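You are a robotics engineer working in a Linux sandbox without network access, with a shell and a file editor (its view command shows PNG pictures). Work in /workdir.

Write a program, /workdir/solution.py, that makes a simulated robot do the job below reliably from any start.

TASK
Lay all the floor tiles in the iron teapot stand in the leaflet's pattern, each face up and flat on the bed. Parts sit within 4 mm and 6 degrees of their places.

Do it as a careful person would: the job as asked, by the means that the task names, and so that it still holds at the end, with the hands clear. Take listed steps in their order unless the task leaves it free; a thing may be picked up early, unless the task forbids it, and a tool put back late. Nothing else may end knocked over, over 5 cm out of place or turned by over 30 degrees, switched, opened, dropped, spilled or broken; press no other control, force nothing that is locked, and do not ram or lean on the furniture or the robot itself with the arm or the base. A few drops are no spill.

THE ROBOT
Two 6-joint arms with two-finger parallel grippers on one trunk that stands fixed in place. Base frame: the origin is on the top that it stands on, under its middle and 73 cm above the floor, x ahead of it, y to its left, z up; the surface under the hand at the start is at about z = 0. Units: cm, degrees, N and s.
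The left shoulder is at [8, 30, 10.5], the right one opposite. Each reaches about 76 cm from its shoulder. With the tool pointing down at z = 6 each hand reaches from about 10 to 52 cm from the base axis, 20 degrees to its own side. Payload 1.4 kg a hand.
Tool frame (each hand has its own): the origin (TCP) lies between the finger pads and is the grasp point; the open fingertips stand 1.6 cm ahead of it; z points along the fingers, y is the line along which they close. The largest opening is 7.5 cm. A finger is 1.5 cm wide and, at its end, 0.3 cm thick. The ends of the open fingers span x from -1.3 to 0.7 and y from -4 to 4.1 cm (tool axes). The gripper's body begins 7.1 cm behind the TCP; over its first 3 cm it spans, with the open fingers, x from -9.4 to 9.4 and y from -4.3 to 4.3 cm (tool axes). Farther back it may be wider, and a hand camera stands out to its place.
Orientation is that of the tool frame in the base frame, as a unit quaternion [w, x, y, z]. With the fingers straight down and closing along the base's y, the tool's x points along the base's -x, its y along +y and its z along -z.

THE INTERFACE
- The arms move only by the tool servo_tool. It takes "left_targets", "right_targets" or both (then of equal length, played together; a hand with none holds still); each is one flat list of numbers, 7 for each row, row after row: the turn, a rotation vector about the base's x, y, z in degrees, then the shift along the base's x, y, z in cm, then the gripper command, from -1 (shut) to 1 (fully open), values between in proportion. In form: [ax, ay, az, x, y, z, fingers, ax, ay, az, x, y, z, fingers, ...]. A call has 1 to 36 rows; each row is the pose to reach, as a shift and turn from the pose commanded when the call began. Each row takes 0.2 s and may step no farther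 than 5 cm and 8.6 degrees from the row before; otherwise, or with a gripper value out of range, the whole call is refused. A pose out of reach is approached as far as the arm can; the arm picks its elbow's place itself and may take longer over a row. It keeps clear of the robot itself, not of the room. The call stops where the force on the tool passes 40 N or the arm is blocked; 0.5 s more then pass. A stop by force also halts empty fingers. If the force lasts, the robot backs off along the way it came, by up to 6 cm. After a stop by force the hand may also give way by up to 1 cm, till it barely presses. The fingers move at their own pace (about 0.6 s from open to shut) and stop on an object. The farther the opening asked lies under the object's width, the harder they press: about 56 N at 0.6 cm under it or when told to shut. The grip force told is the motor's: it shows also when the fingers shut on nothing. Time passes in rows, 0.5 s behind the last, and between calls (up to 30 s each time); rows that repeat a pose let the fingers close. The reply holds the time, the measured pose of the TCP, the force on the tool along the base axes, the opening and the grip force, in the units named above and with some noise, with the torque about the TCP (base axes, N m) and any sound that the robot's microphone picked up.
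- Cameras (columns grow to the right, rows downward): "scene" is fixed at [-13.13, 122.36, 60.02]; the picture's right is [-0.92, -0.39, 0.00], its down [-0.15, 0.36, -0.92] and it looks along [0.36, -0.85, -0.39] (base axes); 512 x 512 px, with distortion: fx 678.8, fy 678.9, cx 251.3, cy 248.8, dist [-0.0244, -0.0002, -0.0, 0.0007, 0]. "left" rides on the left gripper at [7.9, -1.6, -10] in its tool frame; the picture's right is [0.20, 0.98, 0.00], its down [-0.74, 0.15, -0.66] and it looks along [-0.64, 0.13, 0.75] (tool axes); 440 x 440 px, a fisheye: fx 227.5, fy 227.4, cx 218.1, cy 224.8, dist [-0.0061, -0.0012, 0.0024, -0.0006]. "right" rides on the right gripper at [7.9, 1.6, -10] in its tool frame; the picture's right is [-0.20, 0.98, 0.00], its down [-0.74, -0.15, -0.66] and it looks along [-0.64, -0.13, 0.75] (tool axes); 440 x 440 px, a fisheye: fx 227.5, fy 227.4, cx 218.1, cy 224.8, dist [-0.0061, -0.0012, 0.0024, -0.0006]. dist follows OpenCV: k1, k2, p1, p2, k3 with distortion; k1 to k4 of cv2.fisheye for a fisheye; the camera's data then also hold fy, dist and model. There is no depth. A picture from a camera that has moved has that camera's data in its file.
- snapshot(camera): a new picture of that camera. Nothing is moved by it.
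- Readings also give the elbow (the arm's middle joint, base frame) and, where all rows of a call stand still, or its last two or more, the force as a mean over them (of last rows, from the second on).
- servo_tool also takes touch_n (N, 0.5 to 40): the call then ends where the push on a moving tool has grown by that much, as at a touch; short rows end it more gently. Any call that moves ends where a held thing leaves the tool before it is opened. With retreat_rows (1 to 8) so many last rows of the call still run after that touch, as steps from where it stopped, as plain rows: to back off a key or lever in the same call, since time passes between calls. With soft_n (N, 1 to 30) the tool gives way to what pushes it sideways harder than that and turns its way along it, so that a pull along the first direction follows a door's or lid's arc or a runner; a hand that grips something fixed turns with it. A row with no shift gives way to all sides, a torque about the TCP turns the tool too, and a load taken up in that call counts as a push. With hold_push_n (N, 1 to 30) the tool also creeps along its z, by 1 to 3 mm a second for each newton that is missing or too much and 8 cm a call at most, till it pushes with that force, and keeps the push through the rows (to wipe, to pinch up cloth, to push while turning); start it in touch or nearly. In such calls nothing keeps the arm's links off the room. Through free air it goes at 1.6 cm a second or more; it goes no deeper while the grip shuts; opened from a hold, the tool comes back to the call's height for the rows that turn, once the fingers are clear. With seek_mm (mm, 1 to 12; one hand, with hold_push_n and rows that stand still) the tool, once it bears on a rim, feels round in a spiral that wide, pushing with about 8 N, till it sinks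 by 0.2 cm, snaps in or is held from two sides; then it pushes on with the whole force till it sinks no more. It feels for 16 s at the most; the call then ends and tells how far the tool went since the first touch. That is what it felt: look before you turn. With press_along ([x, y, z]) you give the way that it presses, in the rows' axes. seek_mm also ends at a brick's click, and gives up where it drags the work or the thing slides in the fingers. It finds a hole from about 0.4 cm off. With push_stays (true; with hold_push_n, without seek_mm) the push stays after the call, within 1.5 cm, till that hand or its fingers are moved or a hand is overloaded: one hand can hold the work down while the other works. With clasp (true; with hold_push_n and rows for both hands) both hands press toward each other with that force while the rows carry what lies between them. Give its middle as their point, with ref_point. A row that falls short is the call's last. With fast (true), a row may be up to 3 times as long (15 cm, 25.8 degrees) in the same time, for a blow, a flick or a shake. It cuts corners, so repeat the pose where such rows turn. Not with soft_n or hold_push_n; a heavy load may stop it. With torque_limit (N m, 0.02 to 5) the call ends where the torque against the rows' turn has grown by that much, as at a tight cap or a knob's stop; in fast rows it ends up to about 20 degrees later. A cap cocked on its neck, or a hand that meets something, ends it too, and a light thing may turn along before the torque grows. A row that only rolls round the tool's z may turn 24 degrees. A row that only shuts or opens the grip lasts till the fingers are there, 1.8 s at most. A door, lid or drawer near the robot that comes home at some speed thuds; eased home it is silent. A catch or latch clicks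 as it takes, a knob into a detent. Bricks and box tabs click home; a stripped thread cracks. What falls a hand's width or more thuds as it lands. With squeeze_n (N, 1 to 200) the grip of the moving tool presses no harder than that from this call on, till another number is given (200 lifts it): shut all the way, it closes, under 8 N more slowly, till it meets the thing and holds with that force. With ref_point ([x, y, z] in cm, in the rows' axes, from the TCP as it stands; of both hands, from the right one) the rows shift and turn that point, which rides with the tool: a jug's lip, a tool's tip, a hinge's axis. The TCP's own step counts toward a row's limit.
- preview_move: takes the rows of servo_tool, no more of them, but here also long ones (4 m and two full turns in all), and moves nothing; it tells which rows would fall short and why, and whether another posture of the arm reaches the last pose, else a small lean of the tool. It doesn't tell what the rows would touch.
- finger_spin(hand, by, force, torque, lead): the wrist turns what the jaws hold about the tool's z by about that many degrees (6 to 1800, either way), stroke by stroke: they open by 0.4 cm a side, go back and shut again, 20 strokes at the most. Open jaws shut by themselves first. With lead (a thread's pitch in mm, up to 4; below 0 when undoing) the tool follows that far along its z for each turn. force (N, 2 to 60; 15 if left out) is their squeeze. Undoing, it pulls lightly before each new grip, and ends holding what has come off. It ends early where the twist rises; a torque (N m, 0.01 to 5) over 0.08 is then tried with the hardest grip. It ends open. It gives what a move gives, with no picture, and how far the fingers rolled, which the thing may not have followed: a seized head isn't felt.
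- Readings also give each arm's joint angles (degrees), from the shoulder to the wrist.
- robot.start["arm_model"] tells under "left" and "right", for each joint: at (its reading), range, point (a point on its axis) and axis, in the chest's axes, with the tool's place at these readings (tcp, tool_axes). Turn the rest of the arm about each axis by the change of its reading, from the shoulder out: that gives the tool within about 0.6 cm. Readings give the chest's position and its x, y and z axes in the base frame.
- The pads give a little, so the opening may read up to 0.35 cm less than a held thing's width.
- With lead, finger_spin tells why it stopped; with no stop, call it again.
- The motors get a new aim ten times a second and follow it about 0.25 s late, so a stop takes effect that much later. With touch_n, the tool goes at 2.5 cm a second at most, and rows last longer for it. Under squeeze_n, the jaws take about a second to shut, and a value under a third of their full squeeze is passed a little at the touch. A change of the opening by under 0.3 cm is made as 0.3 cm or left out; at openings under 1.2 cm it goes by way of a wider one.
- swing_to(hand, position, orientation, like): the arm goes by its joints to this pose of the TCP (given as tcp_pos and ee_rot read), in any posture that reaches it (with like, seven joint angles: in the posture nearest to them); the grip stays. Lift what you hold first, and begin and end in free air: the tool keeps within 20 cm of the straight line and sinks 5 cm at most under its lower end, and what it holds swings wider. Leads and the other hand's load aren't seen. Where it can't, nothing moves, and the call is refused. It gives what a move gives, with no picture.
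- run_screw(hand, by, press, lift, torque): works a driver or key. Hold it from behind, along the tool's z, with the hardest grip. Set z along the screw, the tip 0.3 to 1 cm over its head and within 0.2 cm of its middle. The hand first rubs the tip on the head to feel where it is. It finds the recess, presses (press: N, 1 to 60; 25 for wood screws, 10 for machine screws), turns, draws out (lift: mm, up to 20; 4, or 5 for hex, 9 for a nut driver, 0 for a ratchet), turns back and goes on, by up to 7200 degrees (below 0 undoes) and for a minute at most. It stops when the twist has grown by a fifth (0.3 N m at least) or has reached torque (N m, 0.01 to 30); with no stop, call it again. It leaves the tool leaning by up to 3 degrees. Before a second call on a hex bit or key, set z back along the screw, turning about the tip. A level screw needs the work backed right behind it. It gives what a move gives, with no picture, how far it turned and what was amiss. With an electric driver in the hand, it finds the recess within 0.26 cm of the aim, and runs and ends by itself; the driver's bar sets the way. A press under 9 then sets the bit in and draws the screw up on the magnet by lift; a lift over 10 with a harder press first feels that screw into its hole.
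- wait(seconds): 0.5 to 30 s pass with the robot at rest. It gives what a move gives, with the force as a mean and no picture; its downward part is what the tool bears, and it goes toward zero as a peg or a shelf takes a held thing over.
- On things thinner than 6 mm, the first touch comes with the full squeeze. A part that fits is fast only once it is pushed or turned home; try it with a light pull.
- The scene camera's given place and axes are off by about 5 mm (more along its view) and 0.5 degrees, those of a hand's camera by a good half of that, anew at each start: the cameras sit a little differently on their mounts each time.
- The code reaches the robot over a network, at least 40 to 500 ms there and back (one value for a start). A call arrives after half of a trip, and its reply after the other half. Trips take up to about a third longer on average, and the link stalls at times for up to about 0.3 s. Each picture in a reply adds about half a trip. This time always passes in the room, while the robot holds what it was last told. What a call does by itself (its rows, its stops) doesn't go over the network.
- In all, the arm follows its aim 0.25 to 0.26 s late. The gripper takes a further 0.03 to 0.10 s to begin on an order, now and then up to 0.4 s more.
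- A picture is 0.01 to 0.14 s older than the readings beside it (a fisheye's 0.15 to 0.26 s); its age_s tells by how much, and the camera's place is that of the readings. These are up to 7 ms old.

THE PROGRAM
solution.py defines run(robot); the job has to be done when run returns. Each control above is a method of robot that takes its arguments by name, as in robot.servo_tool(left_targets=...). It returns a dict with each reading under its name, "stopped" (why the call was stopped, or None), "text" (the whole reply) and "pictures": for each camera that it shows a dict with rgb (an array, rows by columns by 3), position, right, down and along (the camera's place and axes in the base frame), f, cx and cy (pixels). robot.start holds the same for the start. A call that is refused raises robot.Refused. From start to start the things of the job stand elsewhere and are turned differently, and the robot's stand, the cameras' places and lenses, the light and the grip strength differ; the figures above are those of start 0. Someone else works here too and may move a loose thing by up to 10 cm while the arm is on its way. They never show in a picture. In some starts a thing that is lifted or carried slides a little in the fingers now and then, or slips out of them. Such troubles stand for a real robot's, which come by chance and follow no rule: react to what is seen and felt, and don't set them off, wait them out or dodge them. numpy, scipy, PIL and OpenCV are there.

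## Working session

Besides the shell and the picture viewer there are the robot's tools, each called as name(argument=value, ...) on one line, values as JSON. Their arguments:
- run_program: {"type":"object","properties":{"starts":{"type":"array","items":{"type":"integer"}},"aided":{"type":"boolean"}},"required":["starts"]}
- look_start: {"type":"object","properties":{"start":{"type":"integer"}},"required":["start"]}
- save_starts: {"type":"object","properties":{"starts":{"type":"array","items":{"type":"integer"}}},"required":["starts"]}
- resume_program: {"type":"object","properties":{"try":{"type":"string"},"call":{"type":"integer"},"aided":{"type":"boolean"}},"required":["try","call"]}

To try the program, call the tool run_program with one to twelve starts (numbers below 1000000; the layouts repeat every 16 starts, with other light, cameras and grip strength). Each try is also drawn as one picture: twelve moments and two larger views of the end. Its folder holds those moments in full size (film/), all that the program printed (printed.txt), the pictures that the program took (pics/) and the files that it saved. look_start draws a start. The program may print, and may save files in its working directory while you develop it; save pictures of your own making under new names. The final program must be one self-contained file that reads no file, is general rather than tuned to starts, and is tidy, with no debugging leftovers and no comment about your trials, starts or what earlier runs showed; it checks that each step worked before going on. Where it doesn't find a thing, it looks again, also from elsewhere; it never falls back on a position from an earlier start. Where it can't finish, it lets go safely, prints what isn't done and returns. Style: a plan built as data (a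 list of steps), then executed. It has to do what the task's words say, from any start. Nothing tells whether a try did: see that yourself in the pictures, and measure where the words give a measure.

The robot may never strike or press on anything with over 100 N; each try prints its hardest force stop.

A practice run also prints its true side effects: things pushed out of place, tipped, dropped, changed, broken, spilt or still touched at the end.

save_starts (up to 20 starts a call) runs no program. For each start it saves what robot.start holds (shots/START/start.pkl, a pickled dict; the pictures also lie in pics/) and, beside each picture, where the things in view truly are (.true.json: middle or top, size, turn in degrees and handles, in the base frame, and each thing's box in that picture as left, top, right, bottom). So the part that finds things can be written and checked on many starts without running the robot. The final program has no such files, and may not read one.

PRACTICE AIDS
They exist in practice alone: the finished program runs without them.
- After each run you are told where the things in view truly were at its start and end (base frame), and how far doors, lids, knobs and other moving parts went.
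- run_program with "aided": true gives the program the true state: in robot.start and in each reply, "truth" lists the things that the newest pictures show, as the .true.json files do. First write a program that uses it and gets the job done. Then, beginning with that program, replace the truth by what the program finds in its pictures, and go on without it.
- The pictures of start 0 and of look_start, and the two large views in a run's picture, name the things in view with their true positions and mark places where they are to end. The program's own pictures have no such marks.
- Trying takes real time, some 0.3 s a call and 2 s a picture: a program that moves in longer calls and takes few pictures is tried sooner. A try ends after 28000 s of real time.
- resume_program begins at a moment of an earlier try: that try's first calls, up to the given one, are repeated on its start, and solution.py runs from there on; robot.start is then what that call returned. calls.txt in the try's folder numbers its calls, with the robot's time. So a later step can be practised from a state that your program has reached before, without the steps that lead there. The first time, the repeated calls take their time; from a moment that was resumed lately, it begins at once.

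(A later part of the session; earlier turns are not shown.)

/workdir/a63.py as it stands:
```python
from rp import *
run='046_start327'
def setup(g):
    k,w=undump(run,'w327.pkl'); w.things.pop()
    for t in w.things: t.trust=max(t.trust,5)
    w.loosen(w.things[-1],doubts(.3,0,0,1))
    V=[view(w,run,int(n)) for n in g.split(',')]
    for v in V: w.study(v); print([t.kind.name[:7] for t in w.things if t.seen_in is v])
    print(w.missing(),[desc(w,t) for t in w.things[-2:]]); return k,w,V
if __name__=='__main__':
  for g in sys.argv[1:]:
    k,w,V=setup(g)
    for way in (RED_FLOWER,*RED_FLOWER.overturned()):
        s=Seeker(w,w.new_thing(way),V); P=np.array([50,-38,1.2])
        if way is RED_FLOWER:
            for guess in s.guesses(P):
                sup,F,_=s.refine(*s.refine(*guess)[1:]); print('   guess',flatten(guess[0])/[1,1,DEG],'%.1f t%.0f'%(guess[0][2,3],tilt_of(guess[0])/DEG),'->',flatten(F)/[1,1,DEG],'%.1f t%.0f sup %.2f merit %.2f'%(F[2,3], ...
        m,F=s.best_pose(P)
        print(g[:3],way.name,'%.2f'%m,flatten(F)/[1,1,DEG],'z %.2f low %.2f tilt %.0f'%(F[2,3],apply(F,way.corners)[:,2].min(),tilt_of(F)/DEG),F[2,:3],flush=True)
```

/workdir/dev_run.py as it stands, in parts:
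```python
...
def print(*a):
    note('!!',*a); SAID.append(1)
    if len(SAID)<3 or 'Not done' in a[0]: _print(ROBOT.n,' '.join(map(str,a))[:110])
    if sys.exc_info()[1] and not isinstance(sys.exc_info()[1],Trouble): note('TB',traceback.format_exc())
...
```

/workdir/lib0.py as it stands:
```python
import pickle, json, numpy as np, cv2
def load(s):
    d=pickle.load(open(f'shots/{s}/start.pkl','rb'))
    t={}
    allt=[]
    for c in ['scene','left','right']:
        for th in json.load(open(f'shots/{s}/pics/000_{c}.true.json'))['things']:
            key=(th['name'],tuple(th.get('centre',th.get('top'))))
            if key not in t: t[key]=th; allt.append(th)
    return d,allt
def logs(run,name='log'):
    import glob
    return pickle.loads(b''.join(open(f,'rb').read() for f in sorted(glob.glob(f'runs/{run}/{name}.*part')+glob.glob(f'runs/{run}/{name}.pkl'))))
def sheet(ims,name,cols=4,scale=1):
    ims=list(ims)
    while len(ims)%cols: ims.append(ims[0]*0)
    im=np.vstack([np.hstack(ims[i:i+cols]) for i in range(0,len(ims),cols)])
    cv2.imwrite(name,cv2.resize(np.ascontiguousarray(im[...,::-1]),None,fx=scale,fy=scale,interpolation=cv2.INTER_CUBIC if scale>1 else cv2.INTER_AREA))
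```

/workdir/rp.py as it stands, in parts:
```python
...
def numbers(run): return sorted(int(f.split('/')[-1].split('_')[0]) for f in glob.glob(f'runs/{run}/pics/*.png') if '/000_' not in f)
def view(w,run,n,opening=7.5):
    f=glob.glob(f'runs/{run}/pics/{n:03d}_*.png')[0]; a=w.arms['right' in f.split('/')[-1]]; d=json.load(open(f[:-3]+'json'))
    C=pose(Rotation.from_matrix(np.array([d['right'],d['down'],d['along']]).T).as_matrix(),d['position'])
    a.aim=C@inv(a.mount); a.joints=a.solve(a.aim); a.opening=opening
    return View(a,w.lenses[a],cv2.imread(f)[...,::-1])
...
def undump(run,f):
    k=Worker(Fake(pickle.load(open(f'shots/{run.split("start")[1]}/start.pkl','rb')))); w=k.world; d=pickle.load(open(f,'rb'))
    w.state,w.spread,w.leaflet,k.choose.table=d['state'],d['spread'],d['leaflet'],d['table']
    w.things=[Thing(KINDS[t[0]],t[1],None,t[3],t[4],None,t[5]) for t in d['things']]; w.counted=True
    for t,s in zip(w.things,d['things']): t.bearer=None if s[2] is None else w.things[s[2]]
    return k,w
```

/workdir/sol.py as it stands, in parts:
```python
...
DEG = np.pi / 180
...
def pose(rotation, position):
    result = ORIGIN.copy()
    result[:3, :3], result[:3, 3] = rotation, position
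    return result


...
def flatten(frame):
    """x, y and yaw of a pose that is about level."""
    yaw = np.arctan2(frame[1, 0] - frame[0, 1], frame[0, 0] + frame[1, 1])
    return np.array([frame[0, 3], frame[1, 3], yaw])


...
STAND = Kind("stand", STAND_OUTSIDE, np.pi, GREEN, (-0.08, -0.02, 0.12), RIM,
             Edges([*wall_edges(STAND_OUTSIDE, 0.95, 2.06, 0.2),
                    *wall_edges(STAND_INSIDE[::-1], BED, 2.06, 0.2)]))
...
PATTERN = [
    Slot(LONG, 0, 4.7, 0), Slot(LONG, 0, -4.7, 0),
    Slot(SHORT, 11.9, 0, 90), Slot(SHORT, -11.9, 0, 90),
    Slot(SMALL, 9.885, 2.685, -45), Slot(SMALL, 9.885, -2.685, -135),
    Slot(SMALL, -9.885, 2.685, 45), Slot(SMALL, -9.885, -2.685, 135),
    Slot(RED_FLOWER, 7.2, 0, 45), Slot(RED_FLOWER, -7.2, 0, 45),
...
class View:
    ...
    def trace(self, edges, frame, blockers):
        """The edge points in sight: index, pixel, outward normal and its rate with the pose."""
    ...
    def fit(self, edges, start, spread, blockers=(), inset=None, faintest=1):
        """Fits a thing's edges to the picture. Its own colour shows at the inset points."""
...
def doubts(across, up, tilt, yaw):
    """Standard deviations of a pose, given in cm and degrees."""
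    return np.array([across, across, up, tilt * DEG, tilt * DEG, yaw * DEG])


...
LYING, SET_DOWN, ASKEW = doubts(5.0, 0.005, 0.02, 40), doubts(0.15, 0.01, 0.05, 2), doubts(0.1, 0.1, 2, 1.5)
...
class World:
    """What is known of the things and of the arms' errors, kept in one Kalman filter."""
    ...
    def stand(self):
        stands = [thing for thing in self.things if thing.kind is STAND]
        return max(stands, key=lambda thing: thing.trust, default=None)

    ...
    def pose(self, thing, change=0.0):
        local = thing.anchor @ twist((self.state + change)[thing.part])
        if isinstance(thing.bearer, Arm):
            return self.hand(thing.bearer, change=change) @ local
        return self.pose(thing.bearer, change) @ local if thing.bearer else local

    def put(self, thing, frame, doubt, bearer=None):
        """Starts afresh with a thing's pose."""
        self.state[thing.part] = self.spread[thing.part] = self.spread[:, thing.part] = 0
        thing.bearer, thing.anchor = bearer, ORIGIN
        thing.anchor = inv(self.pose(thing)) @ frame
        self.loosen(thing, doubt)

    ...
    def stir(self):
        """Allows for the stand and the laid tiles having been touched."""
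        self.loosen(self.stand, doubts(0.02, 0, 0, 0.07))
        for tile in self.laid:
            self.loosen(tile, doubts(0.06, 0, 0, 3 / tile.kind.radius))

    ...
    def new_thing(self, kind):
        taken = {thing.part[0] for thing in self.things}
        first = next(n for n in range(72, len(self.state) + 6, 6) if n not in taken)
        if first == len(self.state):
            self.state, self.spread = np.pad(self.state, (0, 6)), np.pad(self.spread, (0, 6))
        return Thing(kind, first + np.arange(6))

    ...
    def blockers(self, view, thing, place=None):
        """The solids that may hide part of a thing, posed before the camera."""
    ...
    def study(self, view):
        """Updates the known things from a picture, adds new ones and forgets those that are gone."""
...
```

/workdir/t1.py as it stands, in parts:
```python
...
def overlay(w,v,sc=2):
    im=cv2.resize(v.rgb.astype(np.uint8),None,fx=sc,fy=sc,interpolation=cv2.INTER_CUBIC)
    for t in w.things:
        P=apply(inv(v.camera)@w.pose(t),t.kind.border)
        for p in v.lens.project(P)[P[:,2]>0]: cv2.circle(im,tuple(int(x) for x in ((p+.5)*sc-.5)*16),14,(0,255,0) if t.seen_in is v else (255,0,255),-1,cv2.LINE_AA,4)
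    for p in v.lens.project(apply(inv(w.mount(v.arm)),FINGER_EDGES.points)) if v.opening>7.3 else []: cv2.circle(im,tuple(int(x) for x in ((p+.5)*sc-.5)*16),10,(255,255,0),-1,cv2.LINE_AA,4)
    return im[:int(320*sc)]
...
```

View /workdir/v/a.png

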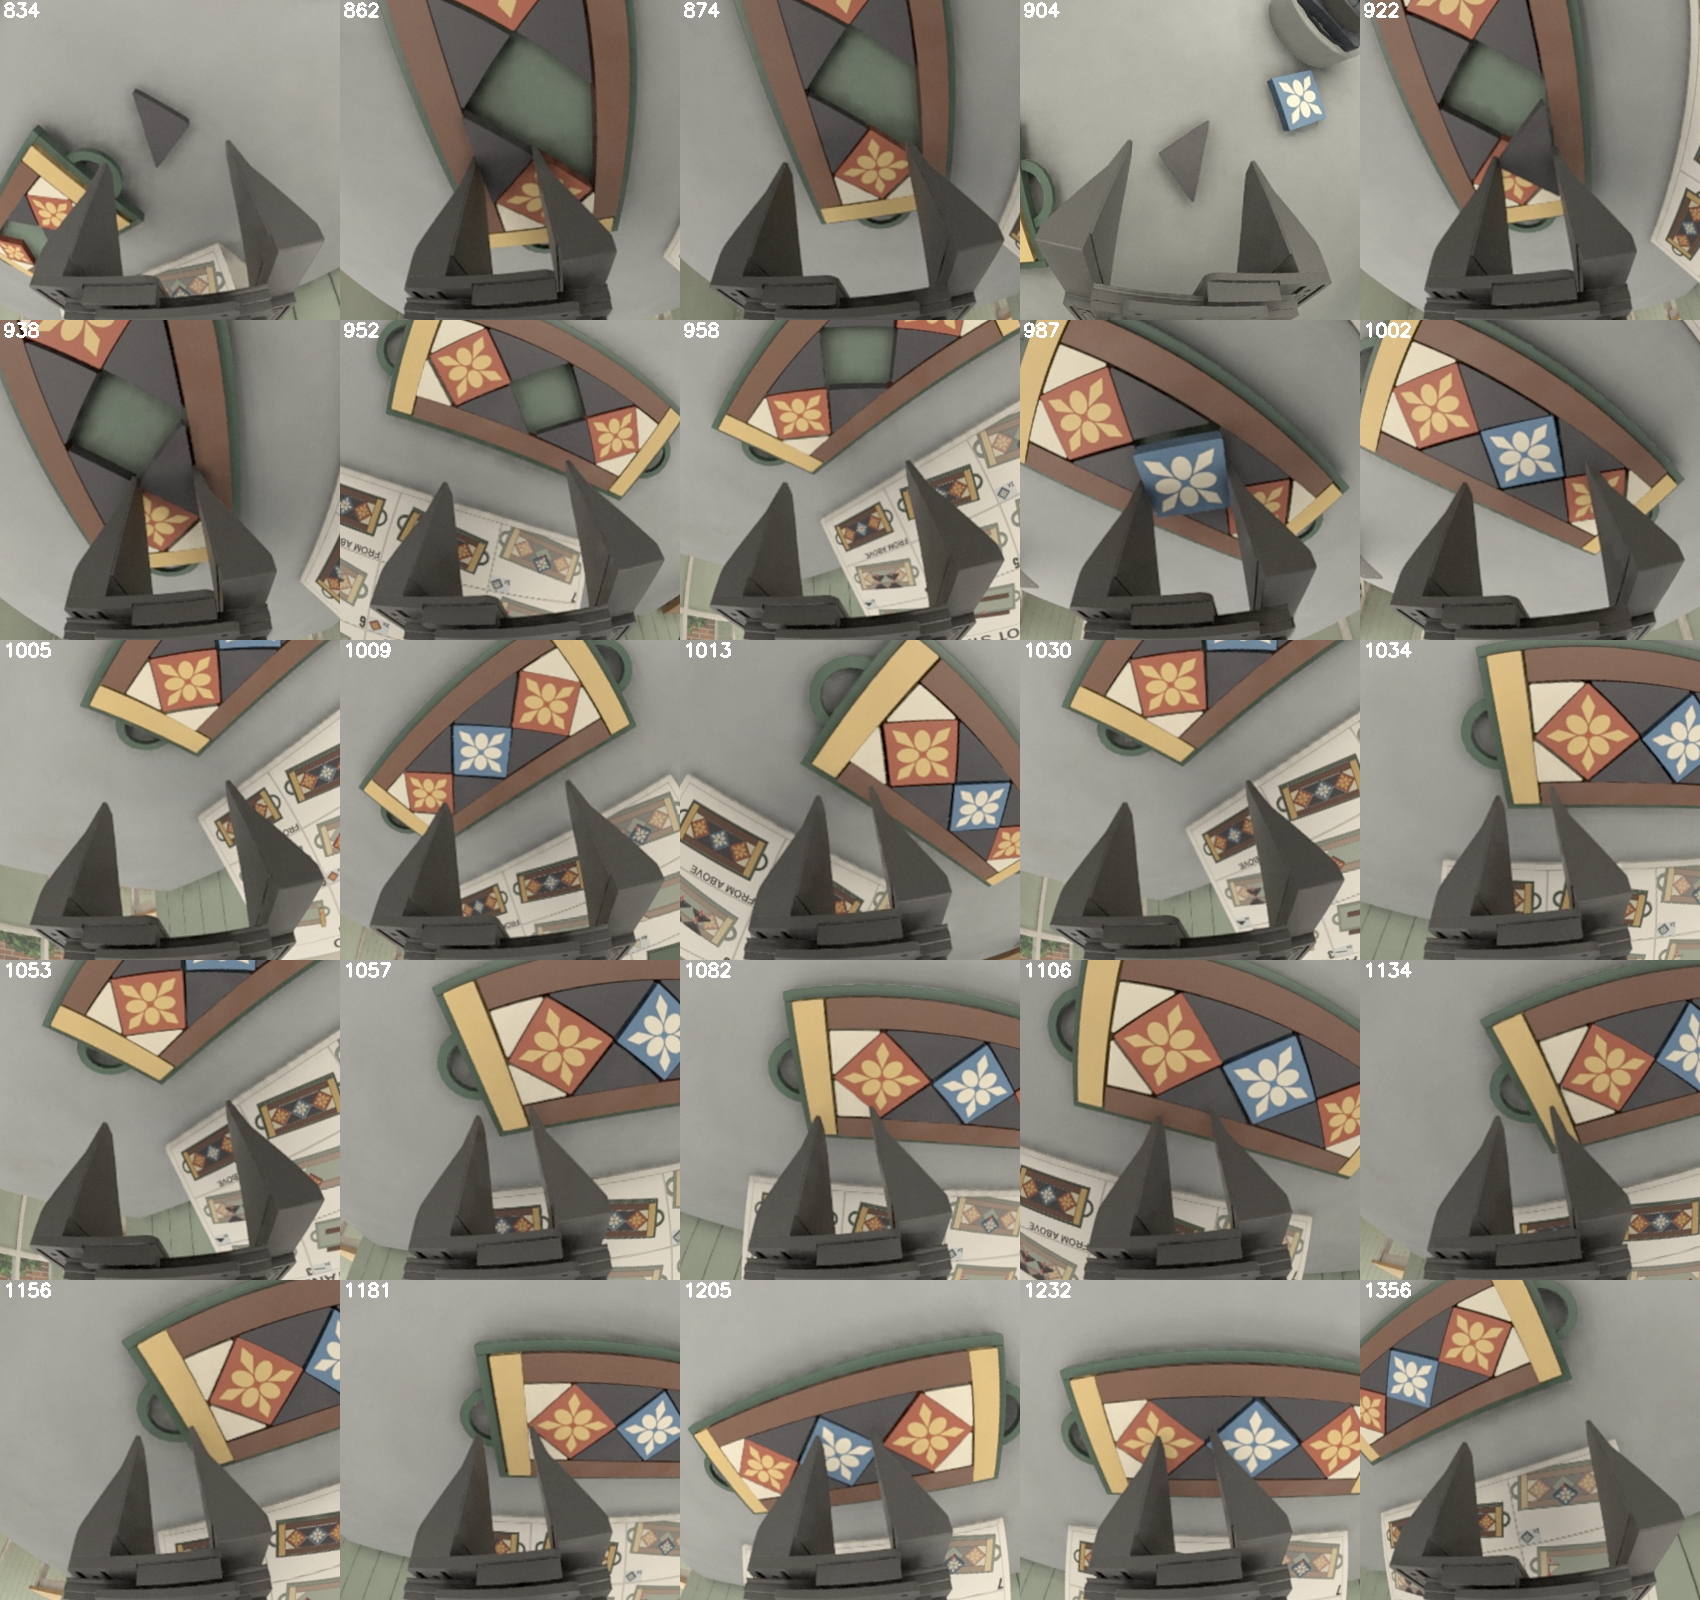

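```bash
cd /workdir && cat > a65.py <<'E'
from rp import *
from t1 import overlay
run='046_start324'; k,w=undump(run,'w324.pkl'); w.things=[w.stand]; S0=w.pose(w.stand)
World.discover=lambda *a:0
np.set_printoptions(precision=1)
for s in PATTERN:
    t=w.new_thing(s.kind); w.put(t,w.pose(w.stand)@s.aim,SET_DOWN,w.stand); t.trust=5; w.things.append(t)
def errs(): return np.array([flatten(inv(w.pose(w.stand))@w.pose(t))[:2]-[s.x,s.y] for s,t in zip(PATTERN,w.tiles)])*10
ims=[]
for n in [n for n in numbers(run) if n>=1002]:
    dr=n in (1013,1034,1057,1082,1106,1134,1156,1181,1205,1232,1254,1279,1309,1335)
    if n>1013 and not dr: w.stir(); w.stir()
    v=view(w,run,n,3 if dr else 7.5); w.study(v); E=errs()
    print(n,'S%d %.2f'%(w.stand.seen_in is v,w.stand.support),flatten(inv(S0)@w.pose(w.stand))*[10,10,1/DEG],'mean',E.mean(0),' '.join(('%+.0f%+.0f'%tuple(e))+'* '[t.seen_in is v] for e,t in zip(E,w.tiles)),flush=True)
    if n in (1002,1005,1009,1013): ims.append(overlay(w,v,3)[100:800,150:1150])
cv2.imwrite('v/a.png',np.vstack([np.hstack(ims[:2]),np.hstack(ims[2:])])[...,::-1])
E
python3 a65.py
```

```text
1002 S0 37.21 [0. 0. 0.] mean [0.2 0. ] +0+1  +0-1  +1+1  -1+1  +1+0  -0-1  +0+1  -2-2  +1+1  -0+0  +0+1  +2-0  +0+1  -1-1* +1-1 
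1005 S0 37.21 [ 0.  0. -0.] mean [0.1 0. ] -0+1  +0-1  +1+1* -1+1  +0+0* -0-1* -0+1  -2-2  +1+1* -0+0  +0+1* +2-0* +0+1  -0-1  +1-1 
1009 S0 37.21 [ 0.1  0.1 -0. ] mean [0.1 0.1] -0+1  +0-1  +1+1  -1+1  +1+0  -0-1  +0+1  -2-2  +1+1  -0+0  +0+2  +2-0  +0+1  -0-1  +1-0 
1013 S0 37.21 [ 0.   0.1 -0. ] mean [0.  0.1] -0+1  -0-1  +1+1  -1+1  +0-0  -0-1  +0+1  -2-2  +1+1  -0+0  +0+2  +2-0  +0+1  -0-1  +1-0 
1030 S0 37.21 [ 0.  0. -0.] mean [0.  0.1] -0+1  -0-1  +1+1* -1+1  +0-0* -0-1* +0+1  -2-1  +1+1* -0-0  +0+2* +2-0* +0+1  -0-2  +1-1 
1034 S0 37.21 [ 0.2 -0.   0. ] mean [0.1 0. ] -0+1  -0-1  +1+1* -1+1  +0-0* -0-1* +0+1  -2-1  +1+0  +0-0  +0+1  +2-0  +0+1  -0-1  +1-1 
1053 S0 37.21 [ 0.1 -0.  -0. ] mean [0.1 0. ] -0+1  -0-2  +1+1* -1+1  +0-0* -0-1* +0+1  -1-0  +1+0* +0-0  +0+1* +2-0* -0+1  -0-2  +1-1 
1057 S0 37.21 [0.2 0.1 0. ] mean [0.2 0.1] -0+1  -0-1  +1+1* -1+1  +0-0* -0-1* +0+1  -1-0  +1+0* +0-0  +0+1* +2-0  -0+1  -0-1  +1-1 
1078 S0 37.21 [ 0.2  0.1 -0. ] mean [0.2 0.2] -0+1  -0-1  +1+1* -1+1  +0+0* -0-1* -0+1  +0+0  +1+0* -0-0  +0+1* +2-0* -0+1  -0-2  +1-1 
1082 S0 37.21 [ 0.4  0.  -0. ] mean [0.3 0.1] -0+1  -0-1  +1+1  -1+1  +0+0* -1-1  +0+1  +0+0  +1+0  +0-0  +0+1  +3+0  +0+1  -0-2  +1-1 
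1102 S0 37.21 [0.8 0.1 0. ] mean [0.6 0.2] -0+1  -0-1  +1+1  -1+1  +1+0  -0-1  +0+0  +1+0  +1+0  +2+1  +1+2  +3+0  +0+1  +0-2  +1-1 
1106 S1 0.95 [ 0.8  0.1 -0. ] mean [ 0.5 -0.2] +0+1  -0-2  +1+0  -1+1  +1-0  -0-1  +0+0  +1-0  +1+0  +2+0  +0+1  +2-1  +0+1  +0-2  +1-1 
1124 S1 0.85 [0.8 0.4 0.1] mean [ 1.5 -0.2] +1+1  +1-2  +2+0  -0+1  +2-0  +1-1  +1+0  +2-0  +2+0  +3+0  +1+1  +3-1  +1+0  +1-2  +2-1 
1127 S0 0.85 [ 0.4  0.6 -0. ] mean [ 1.4 -0.2] +1+1  +1-2  +2+0* -0+1  +2-0* +1-1* +1+0  +1-0  +2+0* +2+0  +1+1* +3-1* +1+1  +1-1  +2-1 
1130 S0 0.85 [ 0.5  0.7 -0. ] mean [ 1.4 -0.1] +0+1  +1-1  +2+0  +0+1  +1-1  +1-1  +2+0  +2-0  +2-0  +3+1  +1+1  +4-0  +1+0  +0-0  +2-1 
1134 S1 0.76 [ 0.3  0.8 -0. ] mean [ 0.8 -0. ] -0+1  +0-1  +1+0* -1+1  +1-0* +0-1* +1+0  +1-0  +2-0* +2+1  +1+1* +3-0  +0+1  +1-1  +1-1 
1152 S0 0.76 [ 0.4  0.7 -0. ] mean [ 0.9 -0.1] -0+1  -0-2  +1+0* +1+1  +1-0* +0-1* +1+1  +1-0  +2-0* +2+1  +1+1* +3-0* +0+1  +1-1  +1-1 
1156 S0 0.76 [0.5 0.6 0. ] mean [ 0.9 -0.1] -0+1  -0-2  +1+0* +1+1  +1-0* +0-1* +1+0  +1-0  +2-0* +2+0  +1+1* +3-0  +0+1  +1-1  +1-1 
1177 S1 0.99 [ 0.3  0.4 -0.1] mean [1.2 0. ] +1+1  +1-2  +1+0* +2+1  +1-0* +0-1* +1+1  +2-0  +2+0* +2+1  +1+1* +3-0* -0+1  +1-1  +1-1 
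1181 S0 0.99 [ 0.8  0.6 -0. ] mean [1.2 0.1] +1+1  +1-2  +1+0* +2+1  +1-0* -1-0  +1+0  +2-0* +1+1  +2+1  +0+1  +3+0  +0+1  +1-1  +1-1 
1201 S1 0.99 [0.7 0.3 0. ] mean [ 1.5 -0.1] +1+1  +2-2  +1+0  +2+0  +1-1  -0-1  +3+1  +2-1  +1-0  +2+1  +1+1  +3-0  +0+0  +2-1  +1-1 
1205 S0 0.99 [ 0.8  0.3 -0. ] mean [ 1.5 -0.1] +2+1  +2-3  +1+0  +2+0  +1-1  -0-1  +3+1  +2-0  +1+0  +2+1  +1+1  +3-0  +0+0  +2-1* +1-1 
1228 S0 0.99 [ 0.7  0.8 -0.1] mean [1.5 0. ] +2+0  +2-1  +1+0  +3+1  +0-1  -1-1  +3+1  +2-0  +1-0  +1+1  +2+2  +3-0  +0+1  +2-0  +1-1 
1232 S1 0.85 [ 0.1  0.7 -0.2] mean [1.5 0.3] +1+1  +2-1  +1+1  +2+1  +0-0  -0-1  +3+1  +2-1  +1+0  +1+1  +2+2  +3+0  -0+1  +2-0  +1-0 
1250 S1 0.98 [ 0.2  0.8 -0.3] mean [1.4 0.3] +1+1  +2-1  +1+1* +2+1  +0-0* -0-1  +3+1  +2-0  +1+0  +2+1  +2+2  +2-0  +2+2  +1-1  +1-1 
1254 S0 0.98 [ 0.3  0.6 -0.2] mean [1.5 0.2] +1+1  +2-1  +1+1* +2+0  +0-0* -0-1  +3+1* +2-0  +1+0  +2+1  +3+2  +2-0  +2+2  +0-1  +1-1 
1275 S1 0.99 [ 0.5  0.8 -0.3] mean [1.5 0.2] +1+1  +2-1  +1+1* +2+1  +0-0* -0-1  +3+1  +2-0  +1+0  +2+1  +2+2  +2-0  +3+1  +0-1  +1-1 
1279 S1 0.97 [ 0.3  0.5 -0.2] mean [1.9 0.1] +1+1  +2-1  +1+1  +3+0  +1-0  +0-1  +3+1  +2-0  +2+0  +2+0  +3+2  +2-0  +4+1  +1-1  +1-1 
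1299 S1 0.91 [ 0.5  0.5 -0.1] mean [2.5 0.2] +2+1  +2-1  +2+1  +3+0  +1-0  +1-1  +3+1  +3-1  +2-0  +3+0  +3+2  +3-0  +4+1  +4+0  +3-0 
1302 S1 0.98 [ 0.3  0.5 -0.2] mean [2.3 0.3] +1+1  +2-1  +2+1* +2+1  +1-0* +0-1* +3+1  +2-0  +2+0* +2+1  +3+2* +3-0* +4+1  +3+0  +2-0 
1305 S0 0.98 [ 0.4  0.6 -0.1] mean [2.2 0.4] +2+1  +2-1  +1+1  +3+1  +1-0  +0-1  +3+1  +3-0  +2+0  +2+1  +3+2  +1+0  +4+2  +4+0  +2-0 
1309 S0 0.98 [ 0.5  0.6 -0.1] mean [2.3 0.3] +2+1  +2-2  +1+1  +3+1  +1-0  +0-1  +3+1  +3-0  +2+0  +2+1  +3+2  +2+1  +4+1  +4+0  +2-0 
1331 S1 0.94 [ 0.5  0.8 -0.3] mean [2.  0.6] +1+1  +2-1  +1+1  +3+1  +2+1  -0-1  +3+1  +2+0  +1+0  +2+1  +3+2  +3+0  +3+2  +3+0  +2-0 
1335 S0 0.94 [ 0.7  0.7 -0.1] mean [1.9 0.5] +1+1  +2-1  +1+1  +3+1  +2+1  -0-1  +3+1  +2+0  +1+0  +2+1  +3+2  +3+0  +3+2  +3+0  +2-0 
1356 S0 0.94 [ 0.7  1.1 -0.2] mean [1.9 0.7] +1+1  +2-1  +1+0  +3+1  +2+1  +1-1  +3+1  +2+0  +1+0  +1+1  +2+2  +3+0  +3+2  +3+0  +2-0 
```

View /workdir/v/a.png

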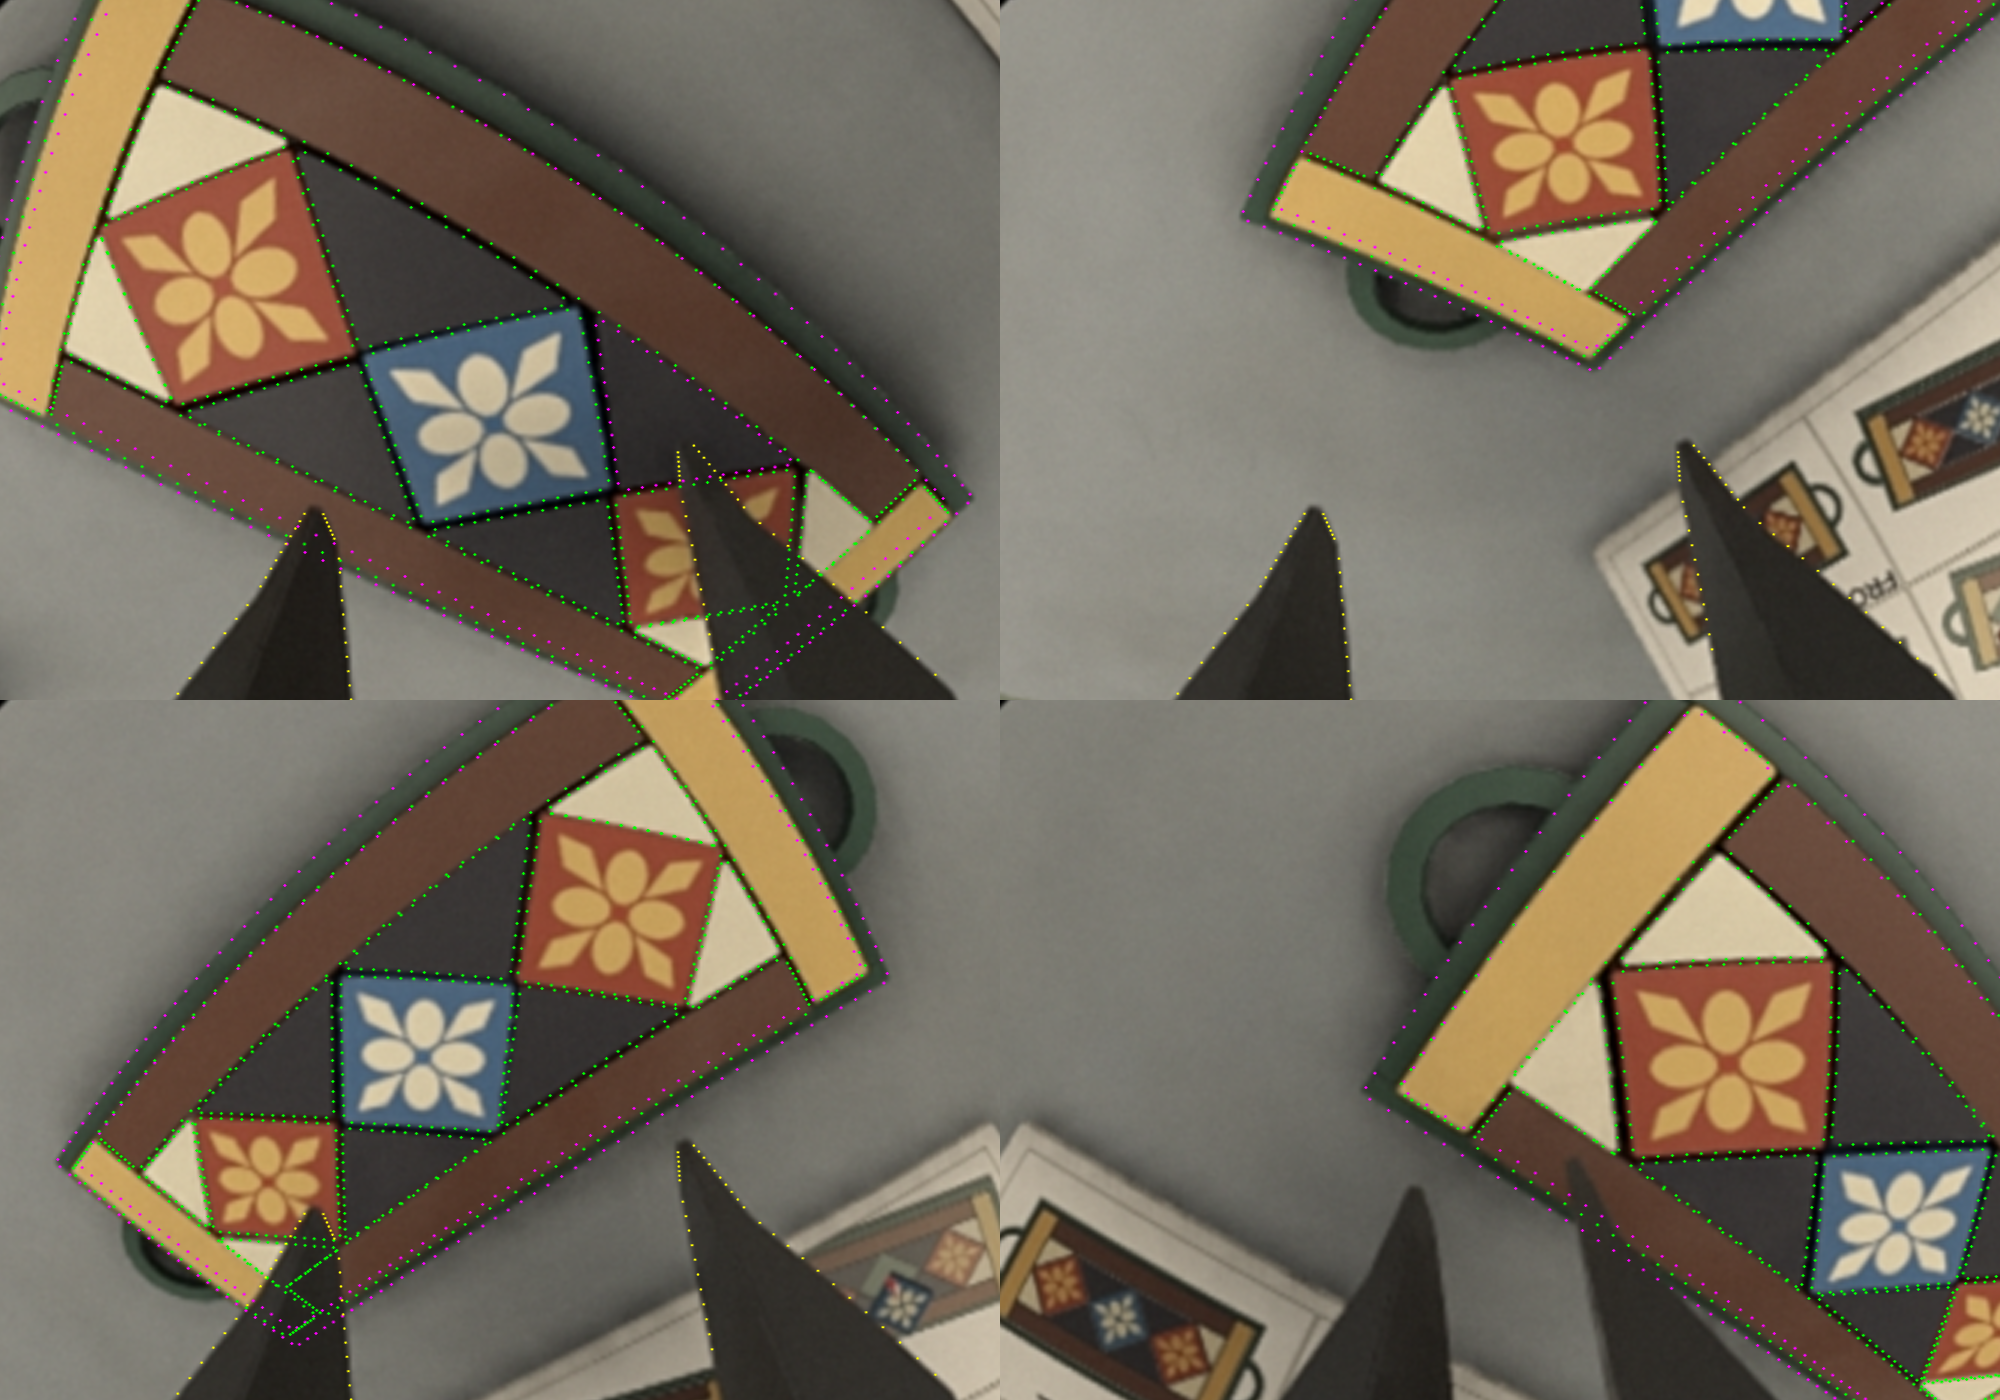

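```bash
cd /workdir; sed -i 's/t\[4\],None,t\[5\])/t[4],None,0,t[5])/' rp.py t6.py; cat > a66.py <<'E'
from rp import *
run='046_start324'; k,w=undump(run,'w324.pkl'); w.things=[w.stand]
World.discover=lambda *a:0
np.set_printoptions(precision=1)
for s in PATTERN:
    t=w.new_thing(s.kind); w.put(t,w.pose(w.stand)@s.aim,0.3*SET_DOWN,w.stand); t.trust=5; w.things.append(t)
ims=[]
_s=World.sight; World.sight=lambda w,v,t,s=None: t.kind is not STAND and _s(w,v,t,s)
for n in (1002,1005,1009,958,955,952,948,874,831,828,825,822,776,773,770,767):
    v=view(w,run,n); w.study(v); S=w.stand; P=inv(v.camera)@w.pose(S); B=w.blockers(v,S)
    seen=v.fit(STAND.edges,P,np.diag(doubts(.1,.01,.02,.1)**2),B,None,1)
    print(n,sum(t.seen_in is v for t in w.tiles),seen and ('%.2f'%seen.support,flatten(inv(P)@seen.pose)*[10,10,1/DEG],10/np.sqrt(np.diag(seen.curvature)[:2])))
    if n in (1002,1005,1009,952,948,874):
        im=cv2.resize((255*(v.rgb/255)**.7).astype(np.uint8),None,fx=2,fy=2,interpolation=cv2.INTER_CUBIC)
        i,px,_,_=v.trace(STAND.edges,P,B)
        for p,wt in zip(px,STAND.edges.weight[i]): cv2.circle(im,tuple(int(x) for x in ((p+.5)*2-.5)*16),16,(255,0,255) if wt==1 else (0,255,255),-1,cv2.LINE_AA,4)
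        ims.append(im[:600,80:800])
cv2.imwrite('v/a.png',np.vstack([np.hstack(ims[:3]),np.hstack(ims[3:])])[...,::-1])
E
python3 a66.py
```

```text
1002 15 ('0.90', array([ 0.3,  0. , -0. ]), array([0.2, 0.1]))
1005 9 ('0.98', array([ 3.8,  0.1, -0. ]), array([0.3, 0.1]))
1009 15 ('1.00', array([ 0.5,  0.1, -0. ]), array([0.2, 0.1]))
958 12 ('0.98', array([ 1.3,  0.1, -0. ]), array([0.4, 0.1]))
955 11 ('0.95', array([ 2.8, -0.2,  0. ]), array([0.3, 0.2]))
952 14 ('0.93', array([-0.1,  0.4,  0. ]), array([0.3, 0.2]))
948 11 ('0.84', array([ 0.9,  0.1, -0. ]), array([0.4, 0.2]))
874 10 ('1.00', array([ 0.9,  0. , -0. ]), array([0.4, 0.2]))
831 12 ('0.83', array([ 0.3,  0.4, -0. ]), array([0.3, 0.2]))
828 10 ('0.96', array([0.3, 0.2, 0. ]), array([0.3, 0.2]))
825 13 ('0.99', array([ 0.4,  0.2, -0. ]), array([0.2, 0.2]))
822 9 ('0.98', array([-1.3,  0.3, -0. ]), array([0.4, 0.2]))
776 11 ('0.91', array([ 0.7,  0.2, -0. ]), array([0.2, 0.2]))
773 11 ('0.98', array([-0.1,  0.2, -0. ]), array([0.2, 0.2]))
770 10 ('0.98', array([ 0.6,  0. , -0. ]), array([0.2, 0.1]))
767 12 ('0.98', array([ 0.2, -0.1, -0. ]), array([0.2, 0.2]))
```

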